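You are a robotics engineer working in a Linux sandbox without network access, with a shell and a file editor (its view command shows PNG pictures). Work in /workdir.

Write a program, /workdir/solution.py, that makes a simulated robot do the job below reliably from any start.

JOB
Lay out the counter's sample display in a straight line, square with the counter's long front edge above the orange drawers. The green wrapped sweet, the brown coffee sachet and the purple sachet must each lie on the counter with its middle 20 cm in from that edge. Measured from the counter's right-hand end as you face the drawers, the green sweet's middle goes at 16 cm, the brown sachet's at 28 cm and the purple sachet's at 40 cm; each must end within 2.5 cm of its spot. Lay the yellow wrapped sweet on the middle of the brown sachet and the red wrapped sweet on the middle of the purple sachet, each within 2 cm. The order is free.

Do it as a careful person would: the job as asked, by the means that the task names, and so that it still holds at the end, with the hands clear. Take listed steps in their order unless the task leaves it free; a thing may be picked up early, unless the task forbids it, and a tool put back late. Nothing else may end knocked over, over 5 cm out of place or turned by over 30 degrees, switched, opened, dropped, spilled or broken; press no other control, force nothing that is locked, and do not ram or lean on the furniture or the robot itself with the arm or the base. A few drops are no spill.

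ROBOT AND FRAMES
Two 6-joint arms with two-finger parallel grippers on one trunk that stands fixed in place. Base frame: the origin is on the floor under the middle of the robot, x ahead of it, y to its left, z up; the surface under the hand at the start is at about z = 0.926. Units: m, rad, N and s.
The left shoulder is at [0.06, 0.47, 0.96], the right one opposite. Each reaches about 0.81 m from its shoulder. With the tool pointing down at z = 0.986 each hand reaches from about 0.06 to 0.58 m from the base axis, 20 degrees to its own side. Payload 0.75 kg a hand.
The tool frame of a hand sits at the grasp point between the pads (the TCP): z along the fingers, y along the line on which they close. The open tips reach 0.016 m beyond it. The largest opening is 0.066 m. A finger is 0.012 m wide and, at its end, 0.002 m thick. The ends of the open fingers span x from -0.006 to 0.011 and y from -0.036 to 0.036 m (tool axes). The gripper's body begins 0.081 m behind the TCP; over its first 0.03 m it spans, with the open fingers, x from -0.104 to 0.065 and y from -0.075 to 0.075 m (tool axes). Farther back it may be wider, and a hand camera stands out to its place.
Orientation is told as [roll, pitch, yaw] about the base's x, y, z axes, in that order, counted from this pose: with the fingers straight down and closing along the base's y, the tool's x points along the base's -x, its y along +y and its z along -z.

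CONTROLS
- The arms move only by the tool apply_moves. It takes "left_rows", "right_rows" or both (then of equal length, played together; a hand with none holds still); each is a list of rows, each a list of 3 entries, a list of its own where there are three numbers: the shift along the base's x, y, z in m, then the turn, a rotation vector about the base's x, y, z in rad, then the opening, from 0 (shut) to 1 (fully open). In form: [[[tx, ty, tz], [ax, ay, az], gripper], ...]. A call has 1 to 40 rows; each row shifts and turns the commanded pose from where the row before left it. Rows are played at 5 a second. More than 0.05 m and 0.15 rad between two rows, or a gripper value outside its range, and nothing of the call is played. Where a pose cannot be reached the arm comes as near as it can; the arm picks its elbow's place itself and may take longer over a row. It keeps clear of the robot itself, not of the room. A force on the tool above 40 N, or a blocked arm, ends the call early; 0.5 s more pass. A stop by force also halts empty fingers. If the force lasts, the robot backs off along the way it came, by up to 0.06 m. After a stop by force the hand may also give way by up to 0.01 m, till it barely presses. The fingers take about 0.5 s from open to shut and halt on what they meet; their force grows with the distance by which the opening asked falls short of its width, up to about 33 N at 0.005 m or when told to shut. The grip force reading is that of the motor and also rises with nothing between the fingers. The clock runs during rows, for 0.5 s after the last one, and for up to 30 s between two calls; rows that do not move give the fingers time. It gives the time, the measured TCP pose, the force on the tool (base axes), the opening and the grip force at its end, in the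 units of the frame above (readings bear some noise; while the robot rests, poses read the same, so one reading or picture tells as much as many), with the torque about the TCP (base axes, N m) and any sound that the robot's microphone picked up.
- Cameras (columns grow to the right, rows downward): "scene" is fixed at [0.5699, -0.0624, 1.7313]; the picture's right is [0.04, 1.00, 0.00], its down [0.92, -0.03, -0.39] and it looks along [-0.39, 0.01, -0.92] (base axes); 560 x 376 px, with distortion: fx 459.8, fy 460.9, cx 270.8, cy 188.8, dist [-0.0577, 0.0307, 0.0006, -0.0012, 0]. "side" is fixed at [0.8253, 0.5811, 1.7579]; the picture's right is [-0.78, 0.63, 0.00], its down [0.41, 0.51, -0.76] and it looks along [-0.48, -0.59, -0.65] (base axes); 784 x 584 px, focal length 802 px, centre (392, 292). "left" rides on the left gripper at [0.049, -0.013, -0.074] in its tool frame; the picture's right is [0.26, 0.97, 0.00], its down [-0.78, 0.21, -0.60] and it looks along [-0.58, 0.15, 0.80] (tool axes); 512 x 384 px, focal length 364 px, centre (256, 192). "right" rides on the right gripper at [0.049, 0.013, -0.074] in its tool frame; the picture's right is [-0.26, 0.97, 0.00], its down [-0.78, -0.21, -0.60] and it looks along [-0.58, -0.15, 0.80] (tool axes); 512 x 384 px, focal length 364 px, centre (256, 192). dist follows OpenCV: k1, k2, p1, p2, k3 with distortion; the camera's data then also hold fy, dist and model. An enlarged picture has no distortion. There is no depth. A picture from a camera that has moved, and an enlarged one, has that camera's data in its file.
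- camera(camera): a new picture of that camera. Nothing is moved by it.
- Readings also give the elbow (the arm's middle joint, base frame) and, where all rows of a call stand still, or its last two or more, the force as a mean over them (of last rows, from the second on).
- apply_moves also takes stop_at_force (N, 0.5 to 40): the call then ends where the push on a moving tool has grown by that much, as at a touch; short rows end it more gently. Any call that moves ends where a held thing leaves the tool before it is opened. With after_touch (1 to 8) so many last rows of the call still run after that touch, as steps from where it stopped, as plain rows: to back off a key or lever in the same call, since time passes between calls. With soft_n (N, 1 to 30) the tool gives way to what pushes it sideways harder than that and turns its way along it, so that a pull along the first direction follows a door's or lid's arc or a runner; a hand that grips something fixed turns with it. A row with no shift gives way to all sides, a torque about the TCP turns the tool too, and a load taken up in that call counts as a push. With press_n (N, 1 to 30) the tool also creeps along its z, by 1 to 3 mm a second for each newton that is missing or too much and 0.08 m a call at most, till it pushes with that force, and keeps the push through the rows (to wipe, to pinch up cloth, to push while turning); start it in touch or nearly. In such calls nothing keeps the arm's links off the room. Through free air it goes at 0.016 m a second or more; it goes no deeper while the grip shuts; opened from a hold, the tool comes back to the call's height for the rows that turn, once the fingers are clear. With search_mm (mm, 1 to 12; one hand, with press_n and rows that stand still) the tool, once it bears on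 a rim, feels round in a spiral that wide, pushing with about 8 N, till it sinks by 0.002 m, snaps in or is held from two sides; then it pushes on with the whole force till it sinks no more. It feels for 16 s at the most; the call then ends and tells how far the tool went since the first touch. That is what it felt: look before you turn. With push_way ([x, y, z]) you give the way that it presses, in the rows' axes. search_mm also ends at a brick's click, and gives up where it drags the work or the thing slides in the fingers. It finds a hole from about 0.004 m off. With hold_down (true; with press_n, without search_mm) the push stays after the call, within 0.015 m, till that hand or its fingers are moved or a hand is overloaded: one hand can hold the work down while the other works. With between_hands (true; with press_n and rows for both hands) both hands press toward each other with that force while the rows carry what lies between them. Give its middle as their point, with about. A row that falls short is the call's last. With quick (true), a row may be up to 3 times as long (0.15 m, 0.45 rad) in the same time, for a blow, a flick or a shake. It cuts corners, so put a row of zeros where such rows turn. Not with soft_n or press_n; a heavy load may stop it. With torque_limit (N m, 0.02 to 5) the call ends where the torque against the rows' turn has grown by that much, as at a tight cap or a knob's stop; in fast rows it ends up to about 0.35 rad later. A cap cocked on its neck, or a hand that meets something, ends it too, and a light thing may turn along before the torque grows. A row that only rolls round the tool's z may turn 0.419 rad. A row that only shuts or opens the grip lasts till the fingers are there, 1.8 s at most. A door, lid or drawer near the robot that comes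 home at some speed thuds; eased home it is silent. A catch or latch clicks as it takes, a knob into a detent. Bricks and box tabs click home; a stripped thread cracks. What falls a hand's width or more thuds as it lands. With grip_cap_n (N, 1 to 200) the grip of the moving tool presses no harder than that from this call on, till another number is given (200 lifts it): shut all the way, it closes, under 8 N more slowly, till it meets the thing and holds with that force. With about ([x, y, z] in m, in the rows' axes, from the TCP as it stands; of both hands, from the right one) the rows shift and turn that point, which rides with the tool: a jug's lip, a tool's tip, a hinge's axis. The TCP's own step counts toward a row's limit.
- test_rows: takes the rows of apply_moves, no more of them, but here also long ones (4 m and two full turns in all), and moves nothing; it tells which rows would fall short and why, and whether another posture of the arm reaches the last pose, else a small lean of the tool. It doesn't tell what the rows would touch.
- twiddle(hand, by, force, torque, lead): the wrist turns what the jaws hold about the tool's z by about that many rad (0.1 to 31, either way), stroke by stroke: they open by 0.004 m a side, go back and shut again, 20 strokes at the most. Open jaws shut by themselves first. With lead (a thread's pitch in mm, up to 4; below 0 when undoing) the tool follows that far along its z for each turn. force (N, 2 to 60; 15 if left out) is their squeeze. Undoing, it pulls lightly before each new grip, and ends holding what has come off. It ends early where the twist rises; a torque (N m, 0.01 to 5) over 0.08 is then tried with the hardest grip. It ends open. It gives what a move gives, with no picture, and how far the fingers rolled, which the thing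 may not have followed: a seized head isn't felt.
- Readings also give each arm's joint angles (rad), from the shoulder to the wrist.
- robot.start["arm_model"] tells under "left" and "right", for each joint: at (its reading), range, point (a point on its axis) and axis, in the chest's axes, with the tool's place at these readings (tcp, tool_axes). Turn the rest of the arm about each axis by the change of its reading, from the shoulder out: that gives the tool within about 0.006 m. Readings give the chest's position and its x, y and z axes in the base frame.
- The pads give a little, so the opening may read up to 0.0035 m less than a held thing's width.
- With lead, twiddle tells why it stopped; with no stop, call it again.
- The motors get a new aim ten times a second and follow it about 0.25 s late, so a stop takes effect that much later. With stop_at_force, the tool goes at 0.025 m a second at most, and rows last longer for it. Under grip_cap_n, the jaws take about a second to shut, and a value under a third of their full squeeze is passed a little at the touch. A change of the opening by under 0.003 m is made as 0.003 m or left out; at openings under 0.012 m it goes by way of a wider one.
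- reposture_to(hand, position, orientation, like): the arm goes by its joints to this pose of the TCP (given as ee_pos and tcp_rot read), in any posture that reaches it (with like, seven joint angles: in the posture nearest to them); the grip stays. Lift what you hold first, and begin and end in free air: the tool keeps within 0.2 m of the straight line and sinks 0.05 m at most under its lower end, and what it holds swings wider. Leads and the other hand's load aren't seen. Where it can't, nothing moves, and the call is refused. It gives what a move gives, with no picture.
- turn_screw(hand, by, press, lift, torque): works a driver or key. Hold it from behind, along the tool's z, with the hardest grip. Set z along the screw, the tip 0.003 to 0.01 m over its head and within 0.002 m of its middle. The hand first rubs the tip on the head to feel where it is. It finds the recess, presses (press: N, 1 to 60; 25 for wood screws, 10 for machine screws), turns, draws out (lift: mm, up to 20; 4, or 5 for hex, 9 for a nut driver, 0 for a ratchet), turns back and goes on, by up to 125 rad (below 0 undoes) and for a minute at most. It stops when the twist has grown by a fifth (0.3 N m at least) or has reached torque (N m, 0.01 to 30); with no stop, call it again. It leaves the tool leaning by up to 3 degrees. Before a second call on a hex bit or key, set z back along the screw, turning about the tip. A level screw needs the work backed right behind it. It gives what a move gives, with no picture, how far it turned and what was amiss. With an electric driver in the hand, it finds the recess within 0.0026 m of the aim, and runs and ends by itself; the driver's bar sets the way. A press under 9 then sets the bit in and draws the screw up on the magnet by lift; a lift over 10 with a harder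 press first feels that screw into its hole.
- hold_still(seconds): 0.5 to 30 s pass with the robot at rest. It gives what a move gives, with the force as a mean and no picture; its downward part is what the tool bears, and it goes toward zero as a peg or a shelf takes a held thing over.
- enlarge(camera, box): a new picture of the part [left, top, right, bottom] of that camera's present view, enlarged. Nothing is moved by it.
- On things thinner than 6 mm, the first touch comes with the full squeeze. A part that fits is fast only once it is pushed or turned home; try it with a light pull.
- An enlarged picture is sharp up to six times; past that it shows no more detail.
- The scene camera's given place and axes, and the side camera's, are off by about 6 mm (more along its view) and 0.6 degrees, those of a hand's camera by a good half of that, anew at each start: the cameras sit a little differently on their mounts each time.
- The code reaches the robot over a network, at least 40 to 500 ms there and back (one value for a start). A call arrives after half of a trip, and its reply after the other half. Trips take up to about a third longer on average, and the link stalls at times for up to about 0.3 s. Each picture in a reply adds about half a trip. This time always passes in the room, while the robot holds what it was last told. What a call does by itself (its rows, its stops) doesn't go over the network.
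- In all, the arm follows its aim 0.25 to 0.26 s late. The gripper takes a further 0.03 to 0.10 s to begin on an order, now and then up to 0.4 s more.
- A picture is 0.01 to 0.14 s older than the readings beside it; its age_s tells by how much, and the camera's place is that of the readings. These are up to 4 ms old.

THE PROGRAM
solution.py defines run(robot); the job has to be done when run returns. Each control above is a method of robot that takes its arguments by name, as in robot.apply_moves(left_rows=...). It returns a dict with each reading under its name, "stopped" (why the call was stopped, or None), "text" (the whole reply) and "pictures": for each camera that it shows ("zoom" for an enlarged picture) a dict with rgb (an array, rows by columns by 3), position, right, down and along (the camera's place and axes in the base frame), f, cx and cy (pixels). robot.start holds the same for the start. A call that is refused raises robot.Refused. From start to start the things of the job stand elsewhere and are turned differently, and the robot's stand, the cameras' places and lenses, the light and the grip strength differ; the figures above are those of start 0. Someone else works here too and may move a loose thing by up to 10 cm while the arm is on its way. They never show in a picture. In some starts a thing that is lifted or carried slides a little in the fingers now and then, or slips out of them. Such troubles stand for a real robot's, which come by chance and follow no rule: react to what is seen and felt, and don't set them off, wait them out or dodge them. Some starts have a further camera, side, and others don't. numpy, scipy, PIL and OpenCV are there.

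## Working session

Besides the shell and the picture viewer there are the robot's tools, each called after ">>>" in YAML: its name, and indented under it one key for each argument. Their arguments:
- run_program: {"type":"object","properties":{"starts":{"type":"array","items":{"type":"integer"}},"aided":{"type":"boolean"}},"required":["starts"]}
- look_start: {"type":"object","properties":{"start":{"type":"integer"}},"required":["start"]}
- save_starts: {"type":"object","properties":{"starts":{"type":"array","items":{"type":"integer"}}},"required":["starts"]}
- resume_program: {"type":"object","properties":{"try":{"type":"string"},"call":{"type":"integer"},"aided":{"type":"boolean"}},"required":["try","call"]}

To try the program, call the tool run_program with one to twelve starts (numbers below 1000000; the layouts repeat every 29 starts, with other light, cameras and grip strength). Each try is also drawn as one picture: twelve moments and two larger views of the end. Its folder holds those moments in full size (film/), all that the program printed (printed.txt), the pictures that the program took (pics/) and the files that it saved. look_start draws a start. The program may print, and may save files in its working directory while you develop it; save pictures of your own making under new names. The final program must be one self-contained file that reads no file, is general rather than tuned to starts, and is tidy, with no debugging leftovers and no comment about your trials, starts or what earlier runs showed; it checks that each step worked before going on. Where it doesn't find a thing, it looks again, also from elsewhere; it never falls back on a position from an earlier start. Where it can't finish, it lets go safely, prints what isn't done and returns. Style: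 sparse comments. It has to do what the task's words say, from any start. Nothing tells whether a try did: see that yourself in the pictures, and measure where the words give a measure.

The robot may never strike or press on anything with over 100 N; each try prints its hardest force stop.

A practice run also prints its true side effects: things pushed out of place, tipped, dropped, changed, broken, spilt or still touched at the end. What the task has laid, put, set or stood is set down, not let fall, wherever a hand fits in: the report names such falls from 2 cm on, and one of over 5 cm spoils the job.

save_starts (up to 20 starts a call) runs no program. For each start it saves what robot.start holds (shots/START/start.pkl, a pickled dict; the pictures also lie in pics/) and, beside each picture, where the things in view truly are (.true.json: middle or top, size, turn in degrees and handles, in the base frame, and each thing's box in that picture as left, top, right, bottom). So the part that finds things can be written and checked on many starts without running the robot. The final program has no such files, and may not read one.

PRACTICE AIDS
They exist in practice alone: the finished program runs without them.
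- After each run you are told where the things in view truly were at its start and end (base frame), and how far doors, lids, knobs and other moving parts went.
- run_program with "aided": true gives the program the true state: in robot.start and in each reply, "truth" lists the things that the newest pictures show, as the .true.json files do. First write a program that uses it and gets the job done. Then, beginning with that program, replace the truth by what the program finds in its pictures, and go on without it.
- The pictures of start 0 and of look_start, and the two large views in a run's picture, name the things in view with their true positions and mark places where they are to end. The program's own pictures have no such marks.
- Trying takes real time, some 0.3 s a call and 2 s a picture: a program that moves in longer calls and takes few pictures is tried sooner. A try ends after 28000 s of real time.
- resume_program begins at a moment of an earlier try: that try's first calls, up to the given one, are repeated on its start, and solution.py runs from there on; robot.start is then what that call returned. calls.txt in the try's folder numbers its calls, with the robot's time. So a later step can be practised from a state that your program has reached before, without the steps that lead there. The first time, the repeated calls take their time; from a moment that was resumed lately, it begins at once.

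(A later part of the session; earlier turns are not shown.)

```bash
cd /workdir && wc -l main.py && sed -n 1,480p main.py
```

```text
941 main.py
"""Lays out the sample display on the counter.

The scene camera gives a top view of the counter: its corner, the five things and a map of
the stone's speckle. Matching a hand camera's picture to that map tells where the fingers
truly are. One thing is moved at a time, and the counter is looked over after each move.
"""
import itertools
from collections import namedtuple

import cv2
import numpy as np
from scipy.ndimage import map_coordinates
from scipy.optimize import least_squares, minimize
from scipy.spatial.transform import Rotation

TOP = 0.926
EDGE_ROUNDING = 0.003
CELL = 0.001
MAP_ORIGIN = np.array([0.08, -0.62])
MAP_SHAPE = (620, 1240)

UP = np.array([0.0, 0.0, 1.0])
FINGERS_DOWN = np.diag([-1.0, 1.0, -1.0])
FULL_OPENING = 0.066
STILL = (np.zeros(3), np.zeros(3))
PINCH = np.array([0.003, 0.0, 0.012])
TIP_CORNERS = np.array(list(itertools.product((-0.003, 0.009), (-0.5, 0.5), (0.016,))))
BODY_CORNERS = np.array(list(itertools.product((-0.104, -0.02, 0.07), (-0.075, 0.0, 0.075), (-0.075,))))
CLUTTER_HEIGHT = 0.088

# A soft joint sags and sticks by an angle that grows with the lever of the hand's weight.
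SAG_PER_LEVER = 0.05
PLAY_PER_LEVER = 0.03
PLAY_UNLOADED = np.array([0.002, 0.006, 0.002, 0.0005, 0.004, 0.004, 0.002])

Shape = namedtuple("Shape", "length width height opening grip_force tip_height")
SACHET = Shape(0.088, 0.056, 0.009, 0.066, 5.0, 0.0022)
SWEET = Shape(0.075, 0.026, 0.013, 0.042, 4.0, 0.0032)

Thing = namedtuple("Thing", "name shape hues saturation from_end base")
BROWN = Thing("brown sachet", SACHET, (2, 38), 0.25, 0.28, None)
PURPLE = Thing("purple sachet", SACHET, (240, 295), 0.28, 0.40, None)
GREEN = Thing("green sweet", SWEET, (112, 160), 0.50, 0.16, None)
RED = Thing("red sweet", SWEET, (-22, 9), 0.48, None, PURPLE)
YELLOW = Thing("yellow sweet", SWEET, (33, 60), 0.55, None, BROWN)
THINGS = (BROWN, PURPLE, GREEN, RED, YELLOW)
FROM_FRONT = 0.20

Plan = namedtuple("Plan", "cost arm pick_yaw lean roll goal")


class Setback(Exception):
    """A step did not work; the counter has to be looked over again."""


# Geometry

def turn(rotvec):
    return Rotation.from_rotvec(rotvec).as_matrix()


def turn_between(start, end):
    return Rotation.from_matrix(end @ start.T).as_rotvec()


def heading(yaw):
    return np.array([np.cos(yaw), np.sin(yaw)])


def axis_angle(angle):
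    return (angle + np.pi / 2) % np.pi - np.pi / 2


def tool_axes(yaw, lean=0.0, roll=0.0):
    return turn([0, 0, yaw]) @ turn([0, -lean, 0]) @ turn([roll, 0, 0]) @ FINGERS_DOWN


def tip_depth(axes, opening):
    """How far the lowest corner of the fingertips lies below the TCP."""
    return -(TIP_CORNERS * [1, opening, 1] @ axes[2]).min()


def pinch_position(xy, tip_height, axes, opening=0.0):
    """TCP position that puts the pinch over xy, with the lowest tip that far above the counter."""
    return np.r_[xy[:2] - (axes @ PINCH)[:2], TOP + tip_height + tip_depth(axes, opening)]


def overlap(pose_a, size_a, pose_b, size_b):
    boxes = [((1000 * p[0], 1000 * p[1]), (1000 * s[0], 1000 * s[1]), np.degrees(p[2]))
             for p, s in ((pose_a, size_a), (pose_b, size_b))]
    return cv2.rotatedRectangleIntersection(*boxes)[0] != cv2.INTERSECT_NONE


def finger_outline(side, opening, length):
    """Outline of a finger near its end in tool axes, as a hand's camera sees it."""
    y = opening / 2
    return np.array([[0.0082 + 0.21 * length, side * (y + 0.0023 + 0.39 * length), 0.016 - length],
                     [0.0082, side * (y + 0.0023), 0.016],
                     [0.0082, side * y, 0.016],
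                     [-0.002, side * y, 0.016],
                     [-0.002 - 0.15 * length, side * y, 0.016 - length]])


# Pictures

def blur(image, sigma):
    return cv2.GaussianBlur(image.astype(np.float32), (0, 0), sigma)


def shrink(mask, size):
    return cv2.erode(mask.astype(np.uint8), np.ones((size, size), np.uint8)) > 0


def grow(mask, size):
    return cv2.dilate(mask.astype(np.uint8), np.ones((size, size), np.uint8)) > 0


def sample(image, cells):
    return map_coordinates(image, np.moveaxis(cells, -1, 0), order=1)


class Window:
    """A rectangle of map cells; rows run along x, columns along y."""

    def __init__(self, middle=None, half=None):
        low, high = np.zeros(2, int), np.array(MAP_SHAPE)
        if middle is not None:
            low = np.clip((middle[:2] - half - MAP_ORIGIN) / CELL, 0, high - 64).astype(int)
            high = np.clip((middle[:2] + half - MAP_ORIGIN) / CELL, low + 64, high).astype(int)
        self.low = low
        self.origin = MAP_ORIGIN + CELL * low
        self.xy = self.origin + CELL * np.moveaxis(np.indices(high - low), 0, -1)

    def cells(self, xy):
        return (xy - self.origin) / CELL

    def points(self, z):
        return np.dstack([self.xy, np.full(self.xy.shape[:2], z)])


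class View:
    """A picture with its camera; clear marks the pixels that no finger hides."""

    def __init__(self, picture):
        self.f = picture["f"]
        self.centre = np.array([picture["cx"], picture["cy"]]) - 0.5
        self.position = np.array(picture["position"], float)
        self.axes = np.array([picture["right"], picture["down"], picture["along"]], float)
        self.rgb = np.asarray(picture["rgb"], np.float32)
        if picture.get("dist") is not None:
            cx, cy = self.centre
            lens = np.array([[self.f, 0, cx], [0, picture.get("fy", self.f), cy], [0, 0, 1]])
            ideal = np.array([[self.f, 0, cx], [0, self.f, cy], [0, 0, 1]])
            self.rgb = cv2.undistort(self.rgb, lens, np.array(picture["dist"], float), None, ideal)
        self.clear = np.ones(self.rgb.shape[:2], np.float32)

    def pixels(self, points):
        local = (points - self.position) @ self.axes.T
        return self.centre + self.f * local[..., :2] / np.maximum(local[..., 2:], 1e-3)

    def ground(self, pixels, z=TOP):
        rays = self.axes[2] + ((pixels - self.centre) / self.f) @ self.axes[:2]
        return self.position + rays * (z - self.position[2]) / np.minimum(rays[..., 2:], -0.05)

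    def from_above(self, window, z=TOP):
        """The picture laid onto a level plane, and which cells of it are seen."""
        points = window.points(z)
        pixels = self.pixels(points).astype(np.float32)
        rgb = cv2.remap(blur(self.rgb, 0.6), pixels, None, cv2.INTER_LINEAR)
        seen = cv2.remap(self.clear, pixels, None, cv2.INTER_LINEAR) > 0.99
        rays = points - self.position
        return rgb, seen & (np.hypot(rays[..., 0], rays[..., 1]) < -2.4 * rays[..., 2])


def is_stone(rgb):
    smooth = blur(rgb, 1.2)
    high, low = smooth.max(2), smooth.min(2)
    return (high - low < 0.3 * high + 6) & (high < 200)


def speckle(rgb, usable):
    weight = usable.astype(np.float32)

    def local_mean(image, sigma):
        return blur(image * weight, sigma) / (blur(weight, sigma) + 1e-4)

    grey = np.log(rgb.mean(2) + 10)
    detail = (local_mean(grey, 0.8) - local_mean(grey, 5)) * weight
    return (detail / np.sqrt(local_mean(detail ** 2, 6) + 1e-5)).clip(-2.5, 2.5)


def balanced_hsv(rgb, usable):
    """Hue, saturation and value with the counter's stone as grey of value 1."""
    stone = usable & is_stone(rgb)
    grey = np.median(rgb[stone], 0) + 1 if stone.sum() > 500 else np.full(3, 45.0)
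    return cv2.cvtColor((rgb / grey).astype(np.float32), cv2.COLOR_RGB2HSV)


def likeness(hsv, thing):
    low, high = thing.hues
    off_hue = np.abs((hsv[..., 0] - (low + high) / 2 + 180) % 360 - 180)
    return ((((high - low) / 2 - off_hue) / 4 + 0.5).clip(0, 1)
            * ((hsv[..., 1] - thing.saturation) / 0.16 + 0.5).clip(0, 1)
            * ((hsv[..., 2] - 0.55) / 0.4).clip(0, 1)).astype(np.float32)


def beyond_outline(shape, along, across):
    """How far points lie outside a thing's coloured outline."""
    along, across = np.abs(along), np.abs(across)
    if shape is SACHET:
        return np.maximum(along - 0.0402, across - 0.0286 - 0.9 * along ** 2)
    body = (np.hypot(along / 0.018, across / 0.0135) - 1) * 0.0145
    twists = np.maximum(along - 0.037, across - 0.002 - 0.25 * (along - 0.02).clip(0))
    return np.minimum(body, twists)


def stencil(beyond):
    """1 on a band inside the outline and -1 on one outside; the middle may be printed on or covered."""
    return ((-0.010 < beyond) & (beyond < 0)).astype(np.float32) - ((0 <= beyond) & (beyond < 0.007))


def fit_outline(shape, colour, seen, window):
    """Pose (x, y, yaw of the long axis) of the outline that fits the colour best, or None."""
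    evidence = (colour - 0.15) * seen
    coarse = blur(evidence, 1.5)[::2, ::2]
    u, v = 2 * CELL * (np.indices((61, 61)) - 30)
    best, pose = -np.inf, None
    for yaw in np.radians(np.arange(-90, 90, 10)):
        c, s = heading(yaw)
        kernel = stencil(beyond_outline(shape, c * u + s * v, c * v - s * u))
        score = cv2.filter2D(coarse, -1, kernel, borderType=cv2.BORDER_CONSTANT)
        i, j = np.unravel_index(score.argmax(), score.shape)
        if score[i, j] > best:
            best, pose = score[i, j], np.r_[window.xy[2 * i, 2 * j], yaw]

    u, v = CELL * (np.indices((100, 80)).reshape(2, -1) - [[49.5], [39.5]])
    beyond = beyond_outline(shape, u, v)
    u, v, beyond = np.array([u, v, beyond])[:, stencil(beyond) != 0]

    def under(image, pose):
        c, s = heading(pose[2])
        return sample(image, window.cells(pose[:2] + np.c_[c * u - s * v, s * u + c * v]))

    fine, sign = blur(evidence, 1.0), stencil(beyond)
    simplex = pose + np.r_[np.zeros((1, 3)), np.diag([0.002, 0.002, 0.08])]
    pose = minimize(lambda p: -under(fine, p) @ sign, pose, method="Nelder-Mead",
                    options={"initial_simplex": simplex, "xatol": 2e-4, "fatol": 0.5}).x
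    visible, shown = under(seen.astype(np.float32), pose) > 0.5, under(colour, pose)
    inside, around = beyond < -0.001, beyond > 0.003
    if visible[inside].mean() < 0.4 or visible[around].mean() < 0.2:
        return None
    if shown[visible & inside].mean() - shown[visible & around].mean() < 0.45:
        return None
    return np.r_[pose[:2], axis_angle(pose[2])]


def match_patches(reference, image, usable, window, half, reach):
    """Places in the image, where their speckle lies in the reference, and how well it fits."""
    margin = half + reach
    reference = np.pad(reference, margin)
    image = np.pad(image, half)
    cover = cv2.blur(usable.astype(np.float32), (2 * half + 1,) * 2, borderType=cv2.BORDER_CONSTANT)
    found = []
    for i, j in 10 * np.argwhere(cover[::10, ::10] > 0.55):
        row, column = window.low + (i, j)
        score = cv2.matchTemplate(reference[row:row + 2 * margin + 1, column:column + 2 * margin + 1],
                                  image[i:i + 2 * half + 1, j:j + 2 * half + 1], cv2.TM_CCORR)
        a, b = np.unravel_index(score.argmax(), score.shape)
        if min(a, b) > 0 and max(a, b) < 2 * reach:
            peaks = np.array([score[a - 1:a + 2, b], score[a, b - 1:b + 2]])
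            shift = np.array([a, b]) - reach + (peaks @ [1, 0, -1]) / (2 * (peaks @ [1, -2, 1]) - 1e-6)
            found.append([*window.xy[i, j], *(window.xy[i, j] + CELL * shift), score[a, b] / (2 * half + 1) ** 2])
    found = np.array(found).reshape(-1, 5)
    return found[:, :2], found[:, 2:4], found[:, 4]


# The counter

def enlarged_tiles(robot, camera, rows, columns):
    whole = View(robot.start["pictures"][camera])
    size = whole.rgb.shape[1::-1]
    xs, ys = np.linspace(0.17, 0.63, rows + 1), np.linspace(-0.48, 0.52, columns + 1)
    views = []
    for i, j in itertools.product(range(rows), range(columns)):
        corners = itertools.product(xs[i:i + 2] + [-0.015, 0.015], ys[j:j + 2] + [-0.015, 0.015], [TOP])
        pixels = whole.pixels(np.array(list(corners)))
        low, high = pixels.min(0).clip(0, size), pixels.max(0).clip(0, size)
        if (high - low).min() > 20:
            reply = robot.enlarge(camera=camera, box=[int(v) for v in (*low, *high)])
            views.append(View(reply["pictures"]["zoom"]))
    return views


def blend(layers, masks):
    weight = sum(mask.astype(np.float32) for mask in masks)
    return sum(layer * mask for layer, mask in zip(layers, masks)) / np.maximum(weight, 1), weight > 0


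def find_corner(tops, window):
    """The counter's front right corner and the yaw of the way in from its front edge, or None."""
    masks = [shrink(seen, 9) for _, seen in tops]
    slopes = [np.array([np.gradient(blur(np.log(rgb[..., c] + 12), 1.3)) for c in range(3)]) for rgb, _ in tops]
    slope, seen = blend(slopes, masks)
    seen = seen.astype(np.float32)

    def lines(yaw, inward, sideways):
        u, v = np.meshgrid(inward, sideways, indexing="ij")
        c, s = heading(yaw)
        return window.cells(np.dstack([c * u - s * v, s * u + c * v]))

    # The right-hand end: a long step from the bright floor to the dark stone.
    darkening = (-slope[:, 1].mean(0)).clip(0, 0.2)
    sideways, yaws = np.arange(-0.52, -0.08, CELL), np.radians(np.arange(-15, 15.1, 0.25))
    votes = np.array([sample(darkening, lines(yaw, np.arange(0.26, 0.56, 0.004), sideways)).mean(0) for yaw in yaws])
    k, j = np.unravel_index(blur(votes, 1.0).argmax(), votes.shape)
    if votes[k, j] < 0.04:
        return None
    end_yaw, end = yaws[k], sideways[j]

    # The front edge: the innermost line that runs on for most of the way from that end.
    inward, yaws = np.arange(0.14, 0.42, CELL), end_yaw + np.radians(np.arange(-2, 2.1, 0.2))
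    support = []
    for yaw in yaws:
        cells = lines(yaw, inward, end + 0.02 + 0.002 * np.arange(16 * 20))
        step = np.array([sample(slope[c, 0], cells).reshape(-1, 16, 20).mean(2) for c in range(3)])
        step = np.abs(step).max(0) + 2 * np.abs(step[0] - step[2])
        whole = sample(seen, cells).reshape(-1, 16, 20).min(2) > 0.5
        support.append([np.percentile(s[w], 35) if w.sum() >= 6 else 0.0 for s, w in zip(step, whole)])
    support = np.array(support)
    profile = support.max(0)
    clear = np.flatnonzero(profile > max(3.5 * np.median(profile[-80:]), 0.12 * profile.max()))
    if not len(clear):
        return None
    first = max(clear[-1] - 7, 0)
    i = first + profile[first:clear[-1] + 1].argmax()
    front_yaw = yaws[support[:, i].argmax()]
    normals = np.array([heading(front_yaw), heading(end_yaw + np.pi / 2)])
    return np.linalg.solve(normals, [inward[i] - EDGE_ROUNDING, end - EDGE_ROUNDING]), front_yaw


class Counter:
    """The counter's corner, its speckle and what else stands on it."""

    def __init__(self, views):
        self.window = Window()
        tops = [view.from_above(self.window) for view in views]
        corner = find_corner(tops, self.window) if tops else None
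        if corner is None:
            raise Setback("the counter's edges were not found")
        self.corner, self.yaw = corner
        self.axes = np.array([heading(self.yaw), heading(self.yaw + np.pi / 2)])
        surface = self.holds(self.window.xy, 0.006)
        stone = [shrink(seen & surface & is_stone(rgb), 7) for rgb, seen in tops]
        self.speckle, _ = blend([speckle(rgb, usable) for (rgb, _), usable in zip(tops, stone)], stone)
        colours = [balanced_hsv(rgb, seen & surface) for rgb, seen in tops]
        odd = [(c[..., 2] > 3) | ((c[..., 1] > 0.4) & (c[..., 2] > 1.5)) for c in colours]
        self.clutter = shrink((blend(odd, [seen for _, seen in tops])[0] > 0.4) & surface, 3)

    def holds(self, xy, margin):
        return ((xy - self.corner) @ self.axes.T).min(-1) > margin

    def spot(self, from_front, from_end):
        return np.r_[self.corner + np.array([from_front, from_end]) @ self.axes, self.yaw]

    def note_clutter(self, poses):
        for thing, pose in poses.items():
            self.clutter &= np.linalg.norm(self.window.xy - pose[:2], axis=2) > thing.shape.length / 2 + 0.015
        self.clutter = grow(self.clutter, 21)

    def cluttered(self, points):
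        i, j = self.window.cells(points[..., :2]).clip(0, np.array(MAP_SHAPE) - 1).astype(int).T
        return self.clutter[i, j]

    def find(self, views, things, window=None, floor=0.0):
        """Poses of those of the things that the views show, lying that far above the counter."""
        window = window or self.window
        tops = [view.from_above(window, TOP + floor + 0.006) for view in views]
        near = self.holds(window.xy, -0.025)
        surface = self.holds(window.xy, 0.0)
        colours = [balanced_hsv(rgb, seen & surface) for rgb, seen in tops]
        poses = {}
        for thing in things:
            colour, seen = blend([likeness(hsv, thing) for hsv in colours], [seen for _, seen in tops])
            pose = fit_outline(thing.shape, colour * near, seen, window)
            if pose is not None and self.holds(pose[:2], 0.0):
                poses[thing] = pose
        return poses


# The arms

class Arm:
    """One arm. Poses are in the map's frame; error is the true pose less the one that is read."""

    def __init__(self, robot, side):
        self.robot, self.side = robot, side
        self.outward = 1 if side == "left" else -1
        start = robot.start
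        model = start["arm_model"][side]
        chest, chest_axes = np.array(start["chest position"]), np.array(start["chest axes"])
        self.zero = np.array(model["at"])
        self.pivots = chest + np.array(model["point"]) @ chest_axes
        self.hinges = np.array(model["axis"]) @ chest_axes
        self.tcp = chest + np.array(model["tcp"]) @ chest_axes
        self.tool = (np.array(model["tool_axes"]) @ chest_axes).T
        self.shoulder, elbow, wrist = self.pivots[[1, 3, 5]]
        self.reach = np.linalg.norm(elbow - self.shoulder) + np.linalg.norm(wrist - elbow)
        self.tool_length = np.linalg.norm(self.tcp - wrist)
        self.take_readings(start)
        view = View(start["pictures"][side])
        self.nominal_mount = (view.position - self.read_position) @ self.read_axes
        self.mount = self.nominal_mount
        self.mount_axes = view.axes @ self.read_axes
        self.error = np.zeros(6)
        self.placed = False
        self.slack = np.zeros(7)
        self.opening = FULL_OPENING
        self.load = None

    def take_readings(self, reply):
        self.read_position = np.array(reply[self.side + "_ee_pos"])
        self.read_axes = Rotation.from_euler("xyz", reply[self.side + "_tcp_rot"]).as_matrix() @ FINGERS_DOWN
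        self.joints = np.array(reply[self.side + "_joint angles"])
        self.width = reply[self.side + "_gripper_width"]

    @property
    def position(self):
        return self.read_position + self.error[:3]

    @property
    def axes(self):
        return turn(self.error[3:]) @ self.read_axes

    @property
    def tip_height(self):
        return self.position[2] - tip_depth(self.axes, self.width) - TOP

    def forward(self, joints):
        rotation, shift, lines = np.eye(3), np.zeros(3), []
        steps = turn(self.hinges * (joints - self.zero)[:, None])
        for pivot, hinge, step in zip(self.pivots, self.hinges, steps):
            lines.append((rotation @ pivot + shift, rotation @ hinge))
            rotation, shift = rotation @ step, shift + rotation @ (pivot - step @ pivot)
        position = rotation @ self.tcp + shift
        pivots, hinges = np.array(lines).swapaxes(0, 1)
        return position, rotation @ self.tool, np.c_[np.cross(hinges, position - pivots), hinges].T

    def inverse(self, position, axes, joints):
        for _ in range(30):
            now, now_axes, jacobian = self.forward(joints)
            miss = np.r_[position - now, turn_between(now_axes, axes)]
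            if np.abs(miss).max() < 2e-5:
                return joints
            joints = joints + (jacobian.T @ np.linalg.solve(jacobian @ jacobian.T + 1e-5 * np.eye(6), miss)).clip(-0.2, 0.2)
        raise Setback(f"a pose is beyond the {self.side} arm's reach")

    def stretch(self, position, axes):
        """How near a pose comes to the arm's full reach, as a share of it."""
        wrist = position - self.error[:3] - self.tool_length * turn(-self.error[3:]) @ axes[:, 2]
        return np.linalg.norm(wrist - self.shoulder) / self.reach

    def play_rows(self, rows, **options):
        grip = float(self.opening / FULL_OPENING)
        for first in range(0, len(rows), 40):
            part = [[list(map(float, shift)), list(map(float, rotvec)), grip] for shift, rotvec in rows[first:first + 40]]
            reply = self.robot.apply_moves(**{self.side + "_rows": part}, **options)
            self.take_readings(reply)
            if reply["stopped"]:
                self.slack = np.zeros(7)
                raise Setback(reply["stopped"])

    def lag(self, joints):
        """Each joint's sag, and half the width of the band in which it sticks."""
        lever = self.forward(joints)[2][2]
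        return SAG_PER_LEVER * lever, PLAY_UNLOADED + PLAY_PER_LEVER * np.abs(lever)

    def follow(self, path, relax=False):
        """Goes through these joint angles; slack is where each joint's aim stands in its band."""
        rows, joints, slack = [], self.joints, self.slack
        sag, play = self.lag(joints)
```

```bash
cd /workdir && sed -n 480,960p main.py; cat dev/dbg.py; cat dev/sm.py
```

```text
        sag, play = self.lag(joints)
        last = self.forward(joints + sag + slack * play)
        for aim in path:
            sag, play = self.lag(aim)
            slack = np.zeros(7) if relax else (slack + 10 * (aim - joints) / play).clip(-1, 1)
            joints, pose = aim, self.forward(aim + sag + slack * play)
            shift, rotvec = pose[0] - last[0], turn_between(last[1], pose[1])
            parts = int(max(np.linalg.norm(shift) / 0.048, np.linalg.norm(rotvec) / 0.145)) + 1
            rows += [(shift / parts, rotvec / parts)] * parts
            last = pose
        self.play_rows(rows + [STILL])
        self.slack = (slack + (joints - self.joints) / play).clip(-1, 1)

    def move(self, position, axes=None, step=0.03):
        """Goes in a straight line; the turn about the vertical never passes through the back."""
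        shift = position - self.position
        start, start_axes, _ = self.forward(self.joints)
        now = self.axes
        axes = now if axes is None else axes
        yaw = np.arctan2(-axes[0, 1], axes[1, 1]) - np.arctan2(-now[0, 1], now[1, 1])
        tilt = turn_between(now, turn(-yaw * UP) @ axes)
        count = int(max(np.linalg.norm(shift) / step, (abs(yaw) + np.linalg.norm(tilt)) / (4 * step))) + 1
        skew = turn(self.error[3:])
        path = [self.joints]
        for share in np.arange(1, count + 1) / count:
            rotation = skew.T @ turn(share * yaw * UP) @ turn(share * tilt) @ skew
            path.append(self.inverse(start + share * shift, rotation @ start_axes, path[-1]))
        self.follow(path[1:])

    def settle(self, position, axes, tolerance, step=0.01):
        for _ in range(5):
            miss = position - self.position
            if np.abs(miss).max() < tolerance and np.linalg.norm(turn_between(self.axes, axes)) < 0.025:
                return
            self.move(position, axes, step)

    def lower(self, position, axes):
        """Comes down in shrinking steps, until it is there or something bears the hand."""
        stalls = 0
        for _ in range(9):
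            gap = self.position[2] - position[2]
            if gap < 0.001 or stalls == 2:
                break
            self.move(position + UP * (0.35 * gap if gap > 0.006 else 0.0), axes, 0.006)
            stalls = stalls + 1 if self.position[2] - position[2] > 0.85 * gap else 0
        return self.position[2] - position[2]

    def rise(self, tip_height, step=0.012):
        for _ in range(3):
            if self.tip_height < tip_height - 0.004:
                self.move(self.position + UP * (tip_height - self.tip_height), step=step)

    def set_grip(self, opening, **options):
        """Opens or shuts the fingers, with the joints relaxed so that the hand does not creep."""
        self.follow([self.joints], relax=True)
        self.opening = opening
        for _ in range(4):
            before = self.width
            self.play_rows([STILL] * 3, **options)
            if abs(self.width - before) < 0.0007 or abs(self.width - opening) < 0.002:
                return

    def rest(self):
        position = np.array([0.24, 0.56 * self.outward, TOP + 0.19])
        if np.linalg.norm(self.position - position) > 0.05:
            self.rise(0.07)
            self.opening = FULL_OPENING
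            self.move(position, tool_axes(0.0), 0.04)

    def picture(self):
        return View(self.robot.camera(camera=self.side)["pictures"][self.side])

    def calibrate_mount(self):
        """Finds the camera's true place on the hand from the open fingertips against the floor."""
        for yaw in (2.2, 1.7):
            self.move(np.array([0.10, 0.76 * self.outward, TOP + 0.21]), tool_axes(yaw * self.outward), 0.04)
            mount, contrast = fit_mount(self.picture(), self.nominal_mount, self.mount_axes, self.width)
            if contrast > 0.25:
                self.mount = mount
                return

    def look(self, counter):
        """Takes a picture and corrects the pose by it; tells also whether the map was recognised."""
        view = self.picture()
        axes = view.axes.T @ self.mount_axes
        position = view.position - axes @ self.nominal_mount
        view.position, view.axes = self.mount, self.mount_axes
        for side in (-1, 1):
            outline = finger_outline(side, self.width, 0.06)
            corners = view.pixels(np.r_[outline, outline[[0, -1]] + [0, 0.03 * side, 0]])
            cv2.fillConvexPoly(view.clear, cv2.convexHull(corners.astype(np.int32)), 0)
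        view.clear = shrink(view.clear, 7).astype(np.float32)

        def place(error):
            true_axes = turn(error[3:]) @ axes
            view.position, view.axes = position + error[:3] + true_axes @ self.mount, self.mount_axes @ true_axes.T
            return view

        error = register(place, counter, self.error, self.placed)
        if error is not None:
            self.error, self.placed = error, True
        return place(self.error), error is not None


def fit_mount(view, nominal, mount_axes, opening):
    """Camera position in tool axes that lays the fingers' outlines on their silhouettes."""
    view.position, view.axes = nominal, mount_axes
    points, normals = [], []
    for side in (-1, 1):
        outline = finger_outline(side, opening, 0.018)
        for k, count in enumerate((16, 3, 12, 16)):
            points.append(outline[k] + (np.arange(count)[:, None] + 0.5) / count * (outline[k + 1] - outline[k]))
            du, dv = np.diff(view.pixels(outline[k:k + 2]), axis=0)[0]
            normals.append(np.tile(side * np.array([-dv, du]) / np.hypot(du, dv), (count, 1)))
    points, normals = np.concatenate(points), np.concatenate(normals)
    brightness = view.rgb.max(2) / np.percentile(view.rgb.max(2), 75)
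    shift, contrast = np.zeros(3), 0.0
    for span, count, sigma in ((0.012, 25, 2.5), (0.0015, 13, 1.0)):
        image = blur(brightness, sigma)
        shifts = shift + np.array(list(itertools.product(np.linspace(-span, span, count), repeat=3)))
        pixels = view.pixels(points - shifts[:, None])
        scores = (sample(image, (pixels + 1.5 * sigma * normals)[..., ::-1])
                  - sample(image, (pixels - 1.5 * sigma * normals)[..., ::-1])).mean(1)
        shift, contrast = shifts[scores.argmax()], scores.max()
    return nominal + shift, contrast


def register(place, counter, prior, trusted):
    """The pose error with which a hand camera's speckle fits the map, or None."""
    spread = np.repeat([0.004, 0.02] if trusted else [0.012, 0.06], 3)
    attempts = [(0.0, 16)] * trusted + [(yaw, 55) for yaw in (0.0, 0.07, -0.07)]
    for yaw, reach in attempts:
        error = prior + [0, 0, 0, 0, 0, yaw]
        view = place(error)
        window = Window(view.ground(view.centre * [1, 0.9]), 0.17)
        for stage, (half, reach) in enumerate(((20, reach), (16, 8), (14, 4))):
            view = place(error)
            rgb, seen = view.from_above(window)
            usable = shrink(seen & is_stone(rgb) & counter.holds(window.xy, 0.0), 5)
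            here, there, score = match_patches(counter.speckle, speckle(rgb, usable), usable, window, half, reach)
            keep = score > 0.12
            if stage == 0 and len(here) >= 10:
                inliers = cv2.estimateAffine2D(here / CELL, there / CELL, ransacReprojThreshold=2.0, maxIters=5000)[1]
                keep = inliers[:, 0] > 0
            if keep.sum() < 10:
                break
            pixels = view.pixels(np.c_[here[keep], np.full(keep.sum(), TOP)])
            fit = least_squares(lambda e: np.r_[(place(e).ground(pixels)[:, :2] - there[keep]).ravel() / CELL,
                                                (e - prior) / spread], error, loss="cauchy", x_scale=0.01)
            error = fit.x
        else:
            close = np.hypot(*fit.fun[:-6].reshape(-1, 2).T) < 0.8
            if close.sum() >= max(14, 0.5 * len(here)) and np.abs((error - prior) / spread).max() < 5:
                return error
    return None


# The job

def finger_room(shape):
    return shape.length + 0.02, shape.opening + 0.03


def finger_track(shape):
    return 0.016, shape.opening + 0.008


class Job:
    def __init__(self, robot):
        self.robot = robot
        self.arms = [Arm(robot, "right"), Arm(robot, "left")]
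        self.camera = None
        self.counter = None
        self.poses = {}
        self.tries = dict.fromkeys(THINGS, 0)

    def prepare(self):
        """Gets the arms out of the way and maps the counter with the first camera that can."""
        for arm in self.arms:
            arm.rest()
            arm.calibrate_mount()
        for self.camera, rows in (("scene", 2), ("scene", 3), ("side", 2)):
            if self.camera in self.robot.start["pictures"]:
                views = enlarged_tiles(self.robot, self.camera, rows, 4)
                try:
                    self.counter = Counter(views)
                except Setback:
                    continue
                self.poses = self.counter.find(views, THINGS)
                self.counter.note_clutter(self.poses)
                return
        raise Setback("the counter's edges were not found")

    def missing(self):
        return [thing for thing in THINGS if thing not in self.poses]

    def survey(self):
        """Looks the counter over, then with the hands' cameras for whatever is still missing."""
        for arm in self.arms:
            arm.rest()
        self.poses = self.counter.find(enlarged_tiles(self.robot, self.camera, 1, 3), THINGS)
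        for arm in self.arms:
            for y, yaw in ((0.36, 0.0), (0.2, 0.0), (0.12, -0.9), (0.3, 1.3)):
                if self.missing():
                    arm.move(np.array([0.26, y * arm.outward, TOP + 0.17]), tool_axes(yaw * arm.outward), 0.04)
                    self.poses.update(self.counter.find([arm.look(self.counter)[0]], self.missing()))
            arm.rest()

    def goal(self, thing):
        if thing.base is None:
            return self.counter.spot(FROM_FRONT, thing.from_end)
        return self.poses.get(thing.base)

    def touching(self, thing, pose, size):
        return [other for other, place in self.poses.items()
                if other is not thing and overlap(pose, size, place, other.shape[:2])]

    def floor(self, thing, pose):
        """Height above the counter of what a thing at this pose lies on."""
        under = self.touching(thing, pose, (0.01, 0.01))
        return SACHET.height if thing.shape is SWEET and any(other.shape is SACHET for other in under) else 0.0

    def in_place(self, thing, strict=True):
        goal, pose = self.goal(thing), self.poses.get(thing)
        if goal is None or pose is None:
            return False
        miss = np.linalg.norm(pose[:2] - goal[:2])
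        if thing.base is not None:
            return miss < (0.009 if strict and self.tries[thing] < 4 else 0.016)
        covered = any(other.base is thing for other in self.touching(thing, pose, (0.02, 0.02)))
        if strict and self.tries[thing] < 4 and not covered:
            return miss < 0.011 and abs(axis_angle(pose[2] - goal[2])) < 0.25
        return miss < 0.019

    def pose_cost(self, arm, xy, yaw, lean, roll):
        axes = tool_axes(yaw, lean, roll)
        position = pinch_position(xy, 0.0, axes)
        stretch = arm.stretch(position + 0.03 * UP, axes)
        if stretch > 0.975:
            return np.inf
        body = position + BODY_CORNERS @ axes.T
        brushes = self.counter.cluttered(body[body[:, 2] < TOP + CLUTTER_HEIGHT]).any()
        blind = not self.counter.holds(xy[:2] + 0.12 * heading(yaw), 0.0)
        return (max(stretch - 0.9, 0) / 0.05) ** 2 + lean + 6 * abs(roll) + 20 * brushes + blind

    def plan(self, thing, pose, goal):
        """The easiest way for one arm to take a thing from the pose to the goal, or None."""
        pick_yaws = [yaw for yaw in pose[2] + np.pi * np.arange(-1, 2) if abs(yaw) < 1.8]
        turns = (0.0, np.pi / 2, -np.pi / 2) if thing.base is not None and self.floor(thing, goal) else (0.0,)
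        best = None
        for arm, lean in itertools.product(self.arms, np.radians([0, 10, 18, 25, 31])):
            pick, pick_yaw = min((self.pose_cost(arm, pose, yaw, lean, 0.0), yaw) for yaw in pick_yaws)
            if np.isfinite(pick):
                put, yaw, roll = min((self.pose_cost(arm, goal, yaw, lean, roll), yaw, roll)
                                     for yaw in self.counter.yaw + np.array(turns)
                                     for roll in np.radians([0, 5, -5, 9, -9]))
                if np.isfinite(put) and (best is None or pick + put < best.cost):
                    best = Plan(pick + put, arm, pick_yaw, lean, roll, np.r_[goal[:2], yaw])
        return best

    def plan_stopover(self, thing):
        """A move to a free place from which the thing's spot can be reached, costed with that second move."""
        pose = self.poses[thing]
        final = self.counter.spot(FROM_FRONT, (thing.base or thing).from_end)
        spots = [(self.goal(other), other.shape) for other in THINGS if other.base is None]
        best = None
        for from_front, from_end in itertools.product(np.arange(0.065, 0.16, 0.02), np.arange(0.06, 0.75, 0.025)):
            place = self.counter.spot(from_front, from_end)
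            way = np.linalg.norm(place[:2] - pose[:2])
            if (way < 0.03 or self.occupants(thing, place) or self.counter.cluttered(place)
                    or any(overlap(place, thing.shape[:2], spot, finger_room(shape)) for spot, shape in spots)):
                continue
            first = self.plan(thing, pose, place)
            second = first and self.plan(thing, place, final)
            if second and (best is None or first.cost + second.cost + way + 1 < best.cost):
                best = first._replace(cost=first.cost + second.cost + way + 1)
        return best

    def hindrances(self, thing):
        """Things that lie on this one or where the fingers have to go."""
        pose = self.poses[thing]
        if thing.shape is SWEET and self.floor(thing, pose):
            return []
        near = self.touching(thing, pose, finger_track(thing.shape))
        on_top = self.touching(thing, pose, (0.07, 0.045)) if thing.shape is SACHET else []
        return near + [other for other in on_top if other.shape is SWEET]

    def occupants(self, thing, goal):
        """Things that lie at the goal, or that could no longer be picked up once it is filled."""
        hemmed_in = [other for other, pose in self.poses.items() if other is not thing and not self.in_place(other)
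                     and overlap(pose, finger_track(other.shape), goal, finger_room(thing.shape))]
        return self.touching(thing, goal, finger_room(thing.shape)) + hemmed_in

    def next_move(self):
        """The thing to move next and its plan, or None."""
        waiting = [thing for thing in THINGS if thing in self.poses and not self.in_place(thing)
                   and (thing.base is None or self.in_place(thing.base)) and self.tries[thing] < 9]
        in_the_way = []
        for thing in waiting:
            goal = self.goal(thing)
            blockers = self.hindrances(thing) + [other for other in self.occupants(thing, goal) if other is not thing.base]
            in_the_way += blockers
            if not blockers:
                plan = self.plan(thing, self.poses[thing], goal)
                if plan is None or plan.cost > 2.5:
                    plan = min(filter(None, (plan, self.plan_stopover(thing))), key=lambda p: p.cost, default=None)
                if plan:
                    return thing, plan
        for thing in sorted(in_the_way, key=lambda other: len(self.hindrances(other))):
            plan = self.plan_stopover(thing) if self.tries[thing] < 9 else None
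            if plan:
                return thing, plan
        return None

    def sight(self, arm, thing, pose, floor):
        """The pose as corrected by the hand's camera, which is less sure along the thing than across it."""
        view, _ = arm.look(self.counter)
        seen = self.counter.find([view], [thing], Window(pose, 0.085), floor).get(thing)
        if seen is None and self.tries[thing] > 2:
            return pose
        if seen is None or np.linalg.norm(seen[:2] - pose[:2]) > 0.02 or abs(axis_angle(seen[2] - pose[2])) > 0.35:
            raise Setback(f"the {thing.name} is not where it was")
        along = (seen[:2] - pose[:2]) @ heading(pose[2])
        doubt = along if abs(along) < 0.011 else 0.0
        return np.r_[seen[:2] - doubt * heading(pose[2]), pose[2] + axis_angle(seen[2] - pose[2])]

    def get_bearings(self, arm, position, axes):
        """Recognises the map from over a position or, failing that, from farther in and higher."""
        nearer = position + [0.0, 0.06 * np.sign(-position[1]), 0.03]
        for place in (position, nearer, np.array([0.28, 0.14 * arm.outward, TOP + 0.12])):
            if arm.stretch(place, axes) < 0.98:
                arm.move(place, axes)
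                if arm.look(self.counter)[1]:
                    return
        if not arm.placed:
            raise Setback(f"the {arm.side} hand's camera does not recognise the counter")

    def pick(self, thing, plan):
        """Takes the thing; returns how far the fingertips are above its underside."""
        arm, shape = plan.arm, thing.shape
        pose = np.r_[self.poses[thing][:2], plan.pick_yaw]
        floor = self.floor(thing, pose)

        def aim(tip_height, back=0.0):
            axes = tool_axes(pose[2], plan.lean)
            return pinch_position(pose[:2] - back * heading(pose[2]), floor + tip_height, axes), axes

        arm.opening = shape.opening
        back = 0.03 + 0.08 * plan.lean
        self.get_bearings(arm, *aim(0.06, back))
        for tip_height, back in ((0.04, back / 2), (shape.height + 0.008, 0.0)):
            arm.settle(*aim(tip_height, back), 0.004)
            pose = self.sight(arm, thing, pose, floor)
        for _ in range(4):
            position, axes = aim(shape.height + 0.003)
            arm.move(position, axes, 0.006)
            if abs((position - arm.position) @ axes[:, 1]) < 0.0015:
                break
        if arm.lower(*aim(shape.tip_height)) > 0.003:
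            raise Setback(f"the fingers do not get down beside the {thing.name}")
        arm.set_grip(0.0, grip_cap_n=shape.grip_force)
        if not shape.width - 0.010 < arm.width < shape.width + 0.006:
            raise Setback(f"the fingers did not close on the {thing.name}")
        arm.load = thing
        return arm.tip_height - floor

    def check_load(self, arm):
        if arm.width < arm.load.shape.width - 0.012:
            thing, arm.load = arm.load, None
            raise Setback(f"the {thing.name} slipped out")

    def highest_on_way(self, thing, goal):
        start = self.poses[thing]
        way = goal[:2] - start[:2]
        lane = np.r_[start[:2] + way / 2, np.arctan2(way[1], way[0])]
        passed = self.touching(thing, lane, (np.linalg.norm(way) + 0.11, 0.11))
        return max((other.shape.height + self.floor(other, self.poses[other]) for other in passed), default=0.0)

    def put(self, thing, plan, grip_height):
        """Carries the thing low, so that a slip does no harm, and sets it down."""
        arm, goal = plan.arm, plan.goal
        axes = tool_axes(goal[2], plan.lean, plan.roll)

        def aim(underside):
            return pinch_position(goal, underside + grip_height, axes, thing.shape.width), axes

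        floor = self.floor(thing, goal)
        carry_height = self.highest_on_way(thing, goal) + 0.013
        arm.rise(carry_height + grip_height, 0.008)
        self.check_load(arm)
        arm.move(*aim(carry_height), 0.018)
        self.check_load(arm)
        arm.look(self.counter)
        arm.settle(*aim(floor + 0.01), 0.003)
        self.check_load(arm)
        arm.lower(*aim(floor))
        self.let_go(arm)

    def let_go(self, arm):
        thing, arm.load = arm.load, None
        arm.set_grip(thing.shape.opening)
        arm.rise(0.04, 0.008)

    def withdraw(self, arm):
        """Sets down whatever the hand still holds and lifts it clear."""
        if arm.load is not None and arm.width > arm.load.shape.width - 0.012:
            pinch = np.r_[(arm.position + arm.axes @ PINCH)[:2], 0.0]
            tip_height = self.floor(arm.load, pinch) + arm.load.shape.tip_height
            try:
                arm.lower(arm.position + UP * (tip_height - arm.tip_height), arm.axes)
            except Setback:
                pass
            self.let_go(arm)
        arm.load = None
        if arm.opening == 0.0:
            arm.set_grip(min(arm.width + 0.016, FULL_OPENING))
        arm.rise(0.07)

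    def recover(self):
        for arm in self.arms:
            for _ in range(3):
                try:
                    self.withdraw(arm)
                    arm.rest()
                    break
                except (Setback, self.robot.Refused):
                    continue

    def work(self):
        self.prepare()
        fresh, idle = not self.missing(), 0
        for _ in range(40):
            try:
                if not fresh:
                    self.survey()
                fresh = False
                if all(self.in_place(thing) for thing in THINGS):
                    return
                move = self.next_move()
                if move is None:
                    idle += 1
                    if idle == 2:
                        return
                    continue
                thing, plan = move
                self.tries[thing] += 1
                self.put(thing, plan, self.pick(thing, plan))
            except (Setback, self.robot.Refused) as setback:
                print("Looking again:", setback)
                self.recover()


def run(robot):
    job = Job(robot)
    try:
        job.work()
    except (Setback, robot.Refused) as setback:
        print("Stopped:", setback)
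    finally:
        job.recover()
    left = [thing.name for thing in THINGS if job.counter is None or not job.in_place(thing, strict=False)]
    print("Not done: " + ", ".join(left) if left else "The display is laid out.")


import pickle as _pk, time as _tm, traceback as _tb
np.set_printoptions(precision=1, suppress=True, linewidth=220)
_run = run
_T = [0.0]
_LOG = []
_F = []


def _p(*a):
    if not _F:
        _F.append(open("notes.txt", "w"))
    print("%6.1f #%d" % (_T[0], len(_LOG)), *a, file=_F[0], flush=True)


class _Proxy:
    def __init__(s, r):
        s._r = r
        s.start = r.start
        s.Refused = r.Refused

    def __getattr__(s, n):
        f = getattr(s._r, n)

        def g(**k):
            try:
                o = f(**k)
            except Exception as e:
                _p("REFUSED", n, e)
                raise
            _T[0] = o.get("time", _T[0])
            q = dict(o)
            if q.get("pictures"):
                q["pictures"] = {c: dict(p, rgb=cv2.imencode(".jpg", np.asarray(p["rgb"]), [1, 97])[1]) for c, p in q["pictures"].items()}
            _LOG.append((n, k, q))
            if o.get("stopped"):
                _p("STOPPED", o["stopped"])
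            if "sound" in o.get("text", "") or "thud" in o.get("text", ""):
                _p("SOUND", [l for l in o["text"].split("\n") if "sound" in l or "thud" in l])
            return o
        return g


def _wrap(cls, name, after):
    f = getattr(cls, name)

    def g(self, *a, **k):
        r = f(self, *a, **k)
        after(self, r, *a, **k)
        return r
    setattr(cls, name, g)


def _st(a):
    o = [q for n, k, q in _LOG if n == "apply_moves"][-1]
    return "%s tip %.1f w %.1f F %s g %.1f" % (a.side[0], 1000 * a.tip_height, 1000 * a.width, np.array(o[a.side + "_ft_force"]), o[a.side + "_grasp_force"])


def _pp(p):
    return "None" if p is None else "(%.1f %.1f %.0f)" % (1000 * p[0], 1000 * p[1], np.degrees(p[2]))


_wrap(Arm, "move", lambda a, r, position, axes=None, step=0: _p("  move", position * 1000, "miss", (a.position - position) * 1000,
      "" if axes is None else np.degrees(turn_between(axes, a.axes)), _st(a)))
_wrap(Arm, "look", lambda a, r, c: _p("  look", r[1], a.error[:3] * 1000, np.degrees(a.error[3:]), "tip %.1f" % (1000 * a.tip_height)))
_wrap(Arm, "calibrate_mount", lambda a, r: _p("mount", a.side, (a.mount - a.nominal_mount) * 1000))
_wrap(Arm, "set_grip", lambda a, r, *x, **k: _p("  grip", x, k, _st(a)))
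_wrap(Counter, "find", lambda c, r, v, t, *x: _p("  find" if x else "SURVEY", " ".join(
    th.name[0] + _pp(None if th not in r else r[th] if x else np.r_[(r[th][:2] - c.corner) @ c.axes.T, r[th][2] - c.yaw]) for th in t)))
_wrap(Job, "next_move", lambda j, m: _p("MOVE", m and "%s %s yaw %.0f lean %.0f roll %.0f cost %.1f from %s to %s" % (
    m[0].name, m[1].arm.side, *np.degrees([m[1].pick_yaw, m[1].lean, m[1].roll]), m[1].cost, _pp(j.poses[m[0]]), _pp(m[1].goal))))
_init = Setback.__init__
Setback.__init__ = lambda s, *a: (_init(s, *a), _p("SETBACK", *a))[0]


def run(robot):
    try:
        _run(_Proxy(robot))
    except Exception:
        _p(_tb.format_exc())
        raise
    finally:
        _p("END")
        _pk.dump((dict(robot.start), _LOG), open("log.pkl", "wb"))
import sys,re,glob
for d in sys.argv[1:]:
  for f in sorted(glob.glob(f'/workdir/runs/{d}*/notes.txt')):
    L=open(f).read().split('\n'); print('==',f.split('/')[-2],L[-2][:12])
    for l in L:
        if re.search(r'MOVE|SETBACK|STOPPED|SOUND|REFUSED|Trace|look False|SURVEY.*None',l): print('  ',l[:150])
    print('  ',[l for l in L if 'SURVEY' in l][-1])
```

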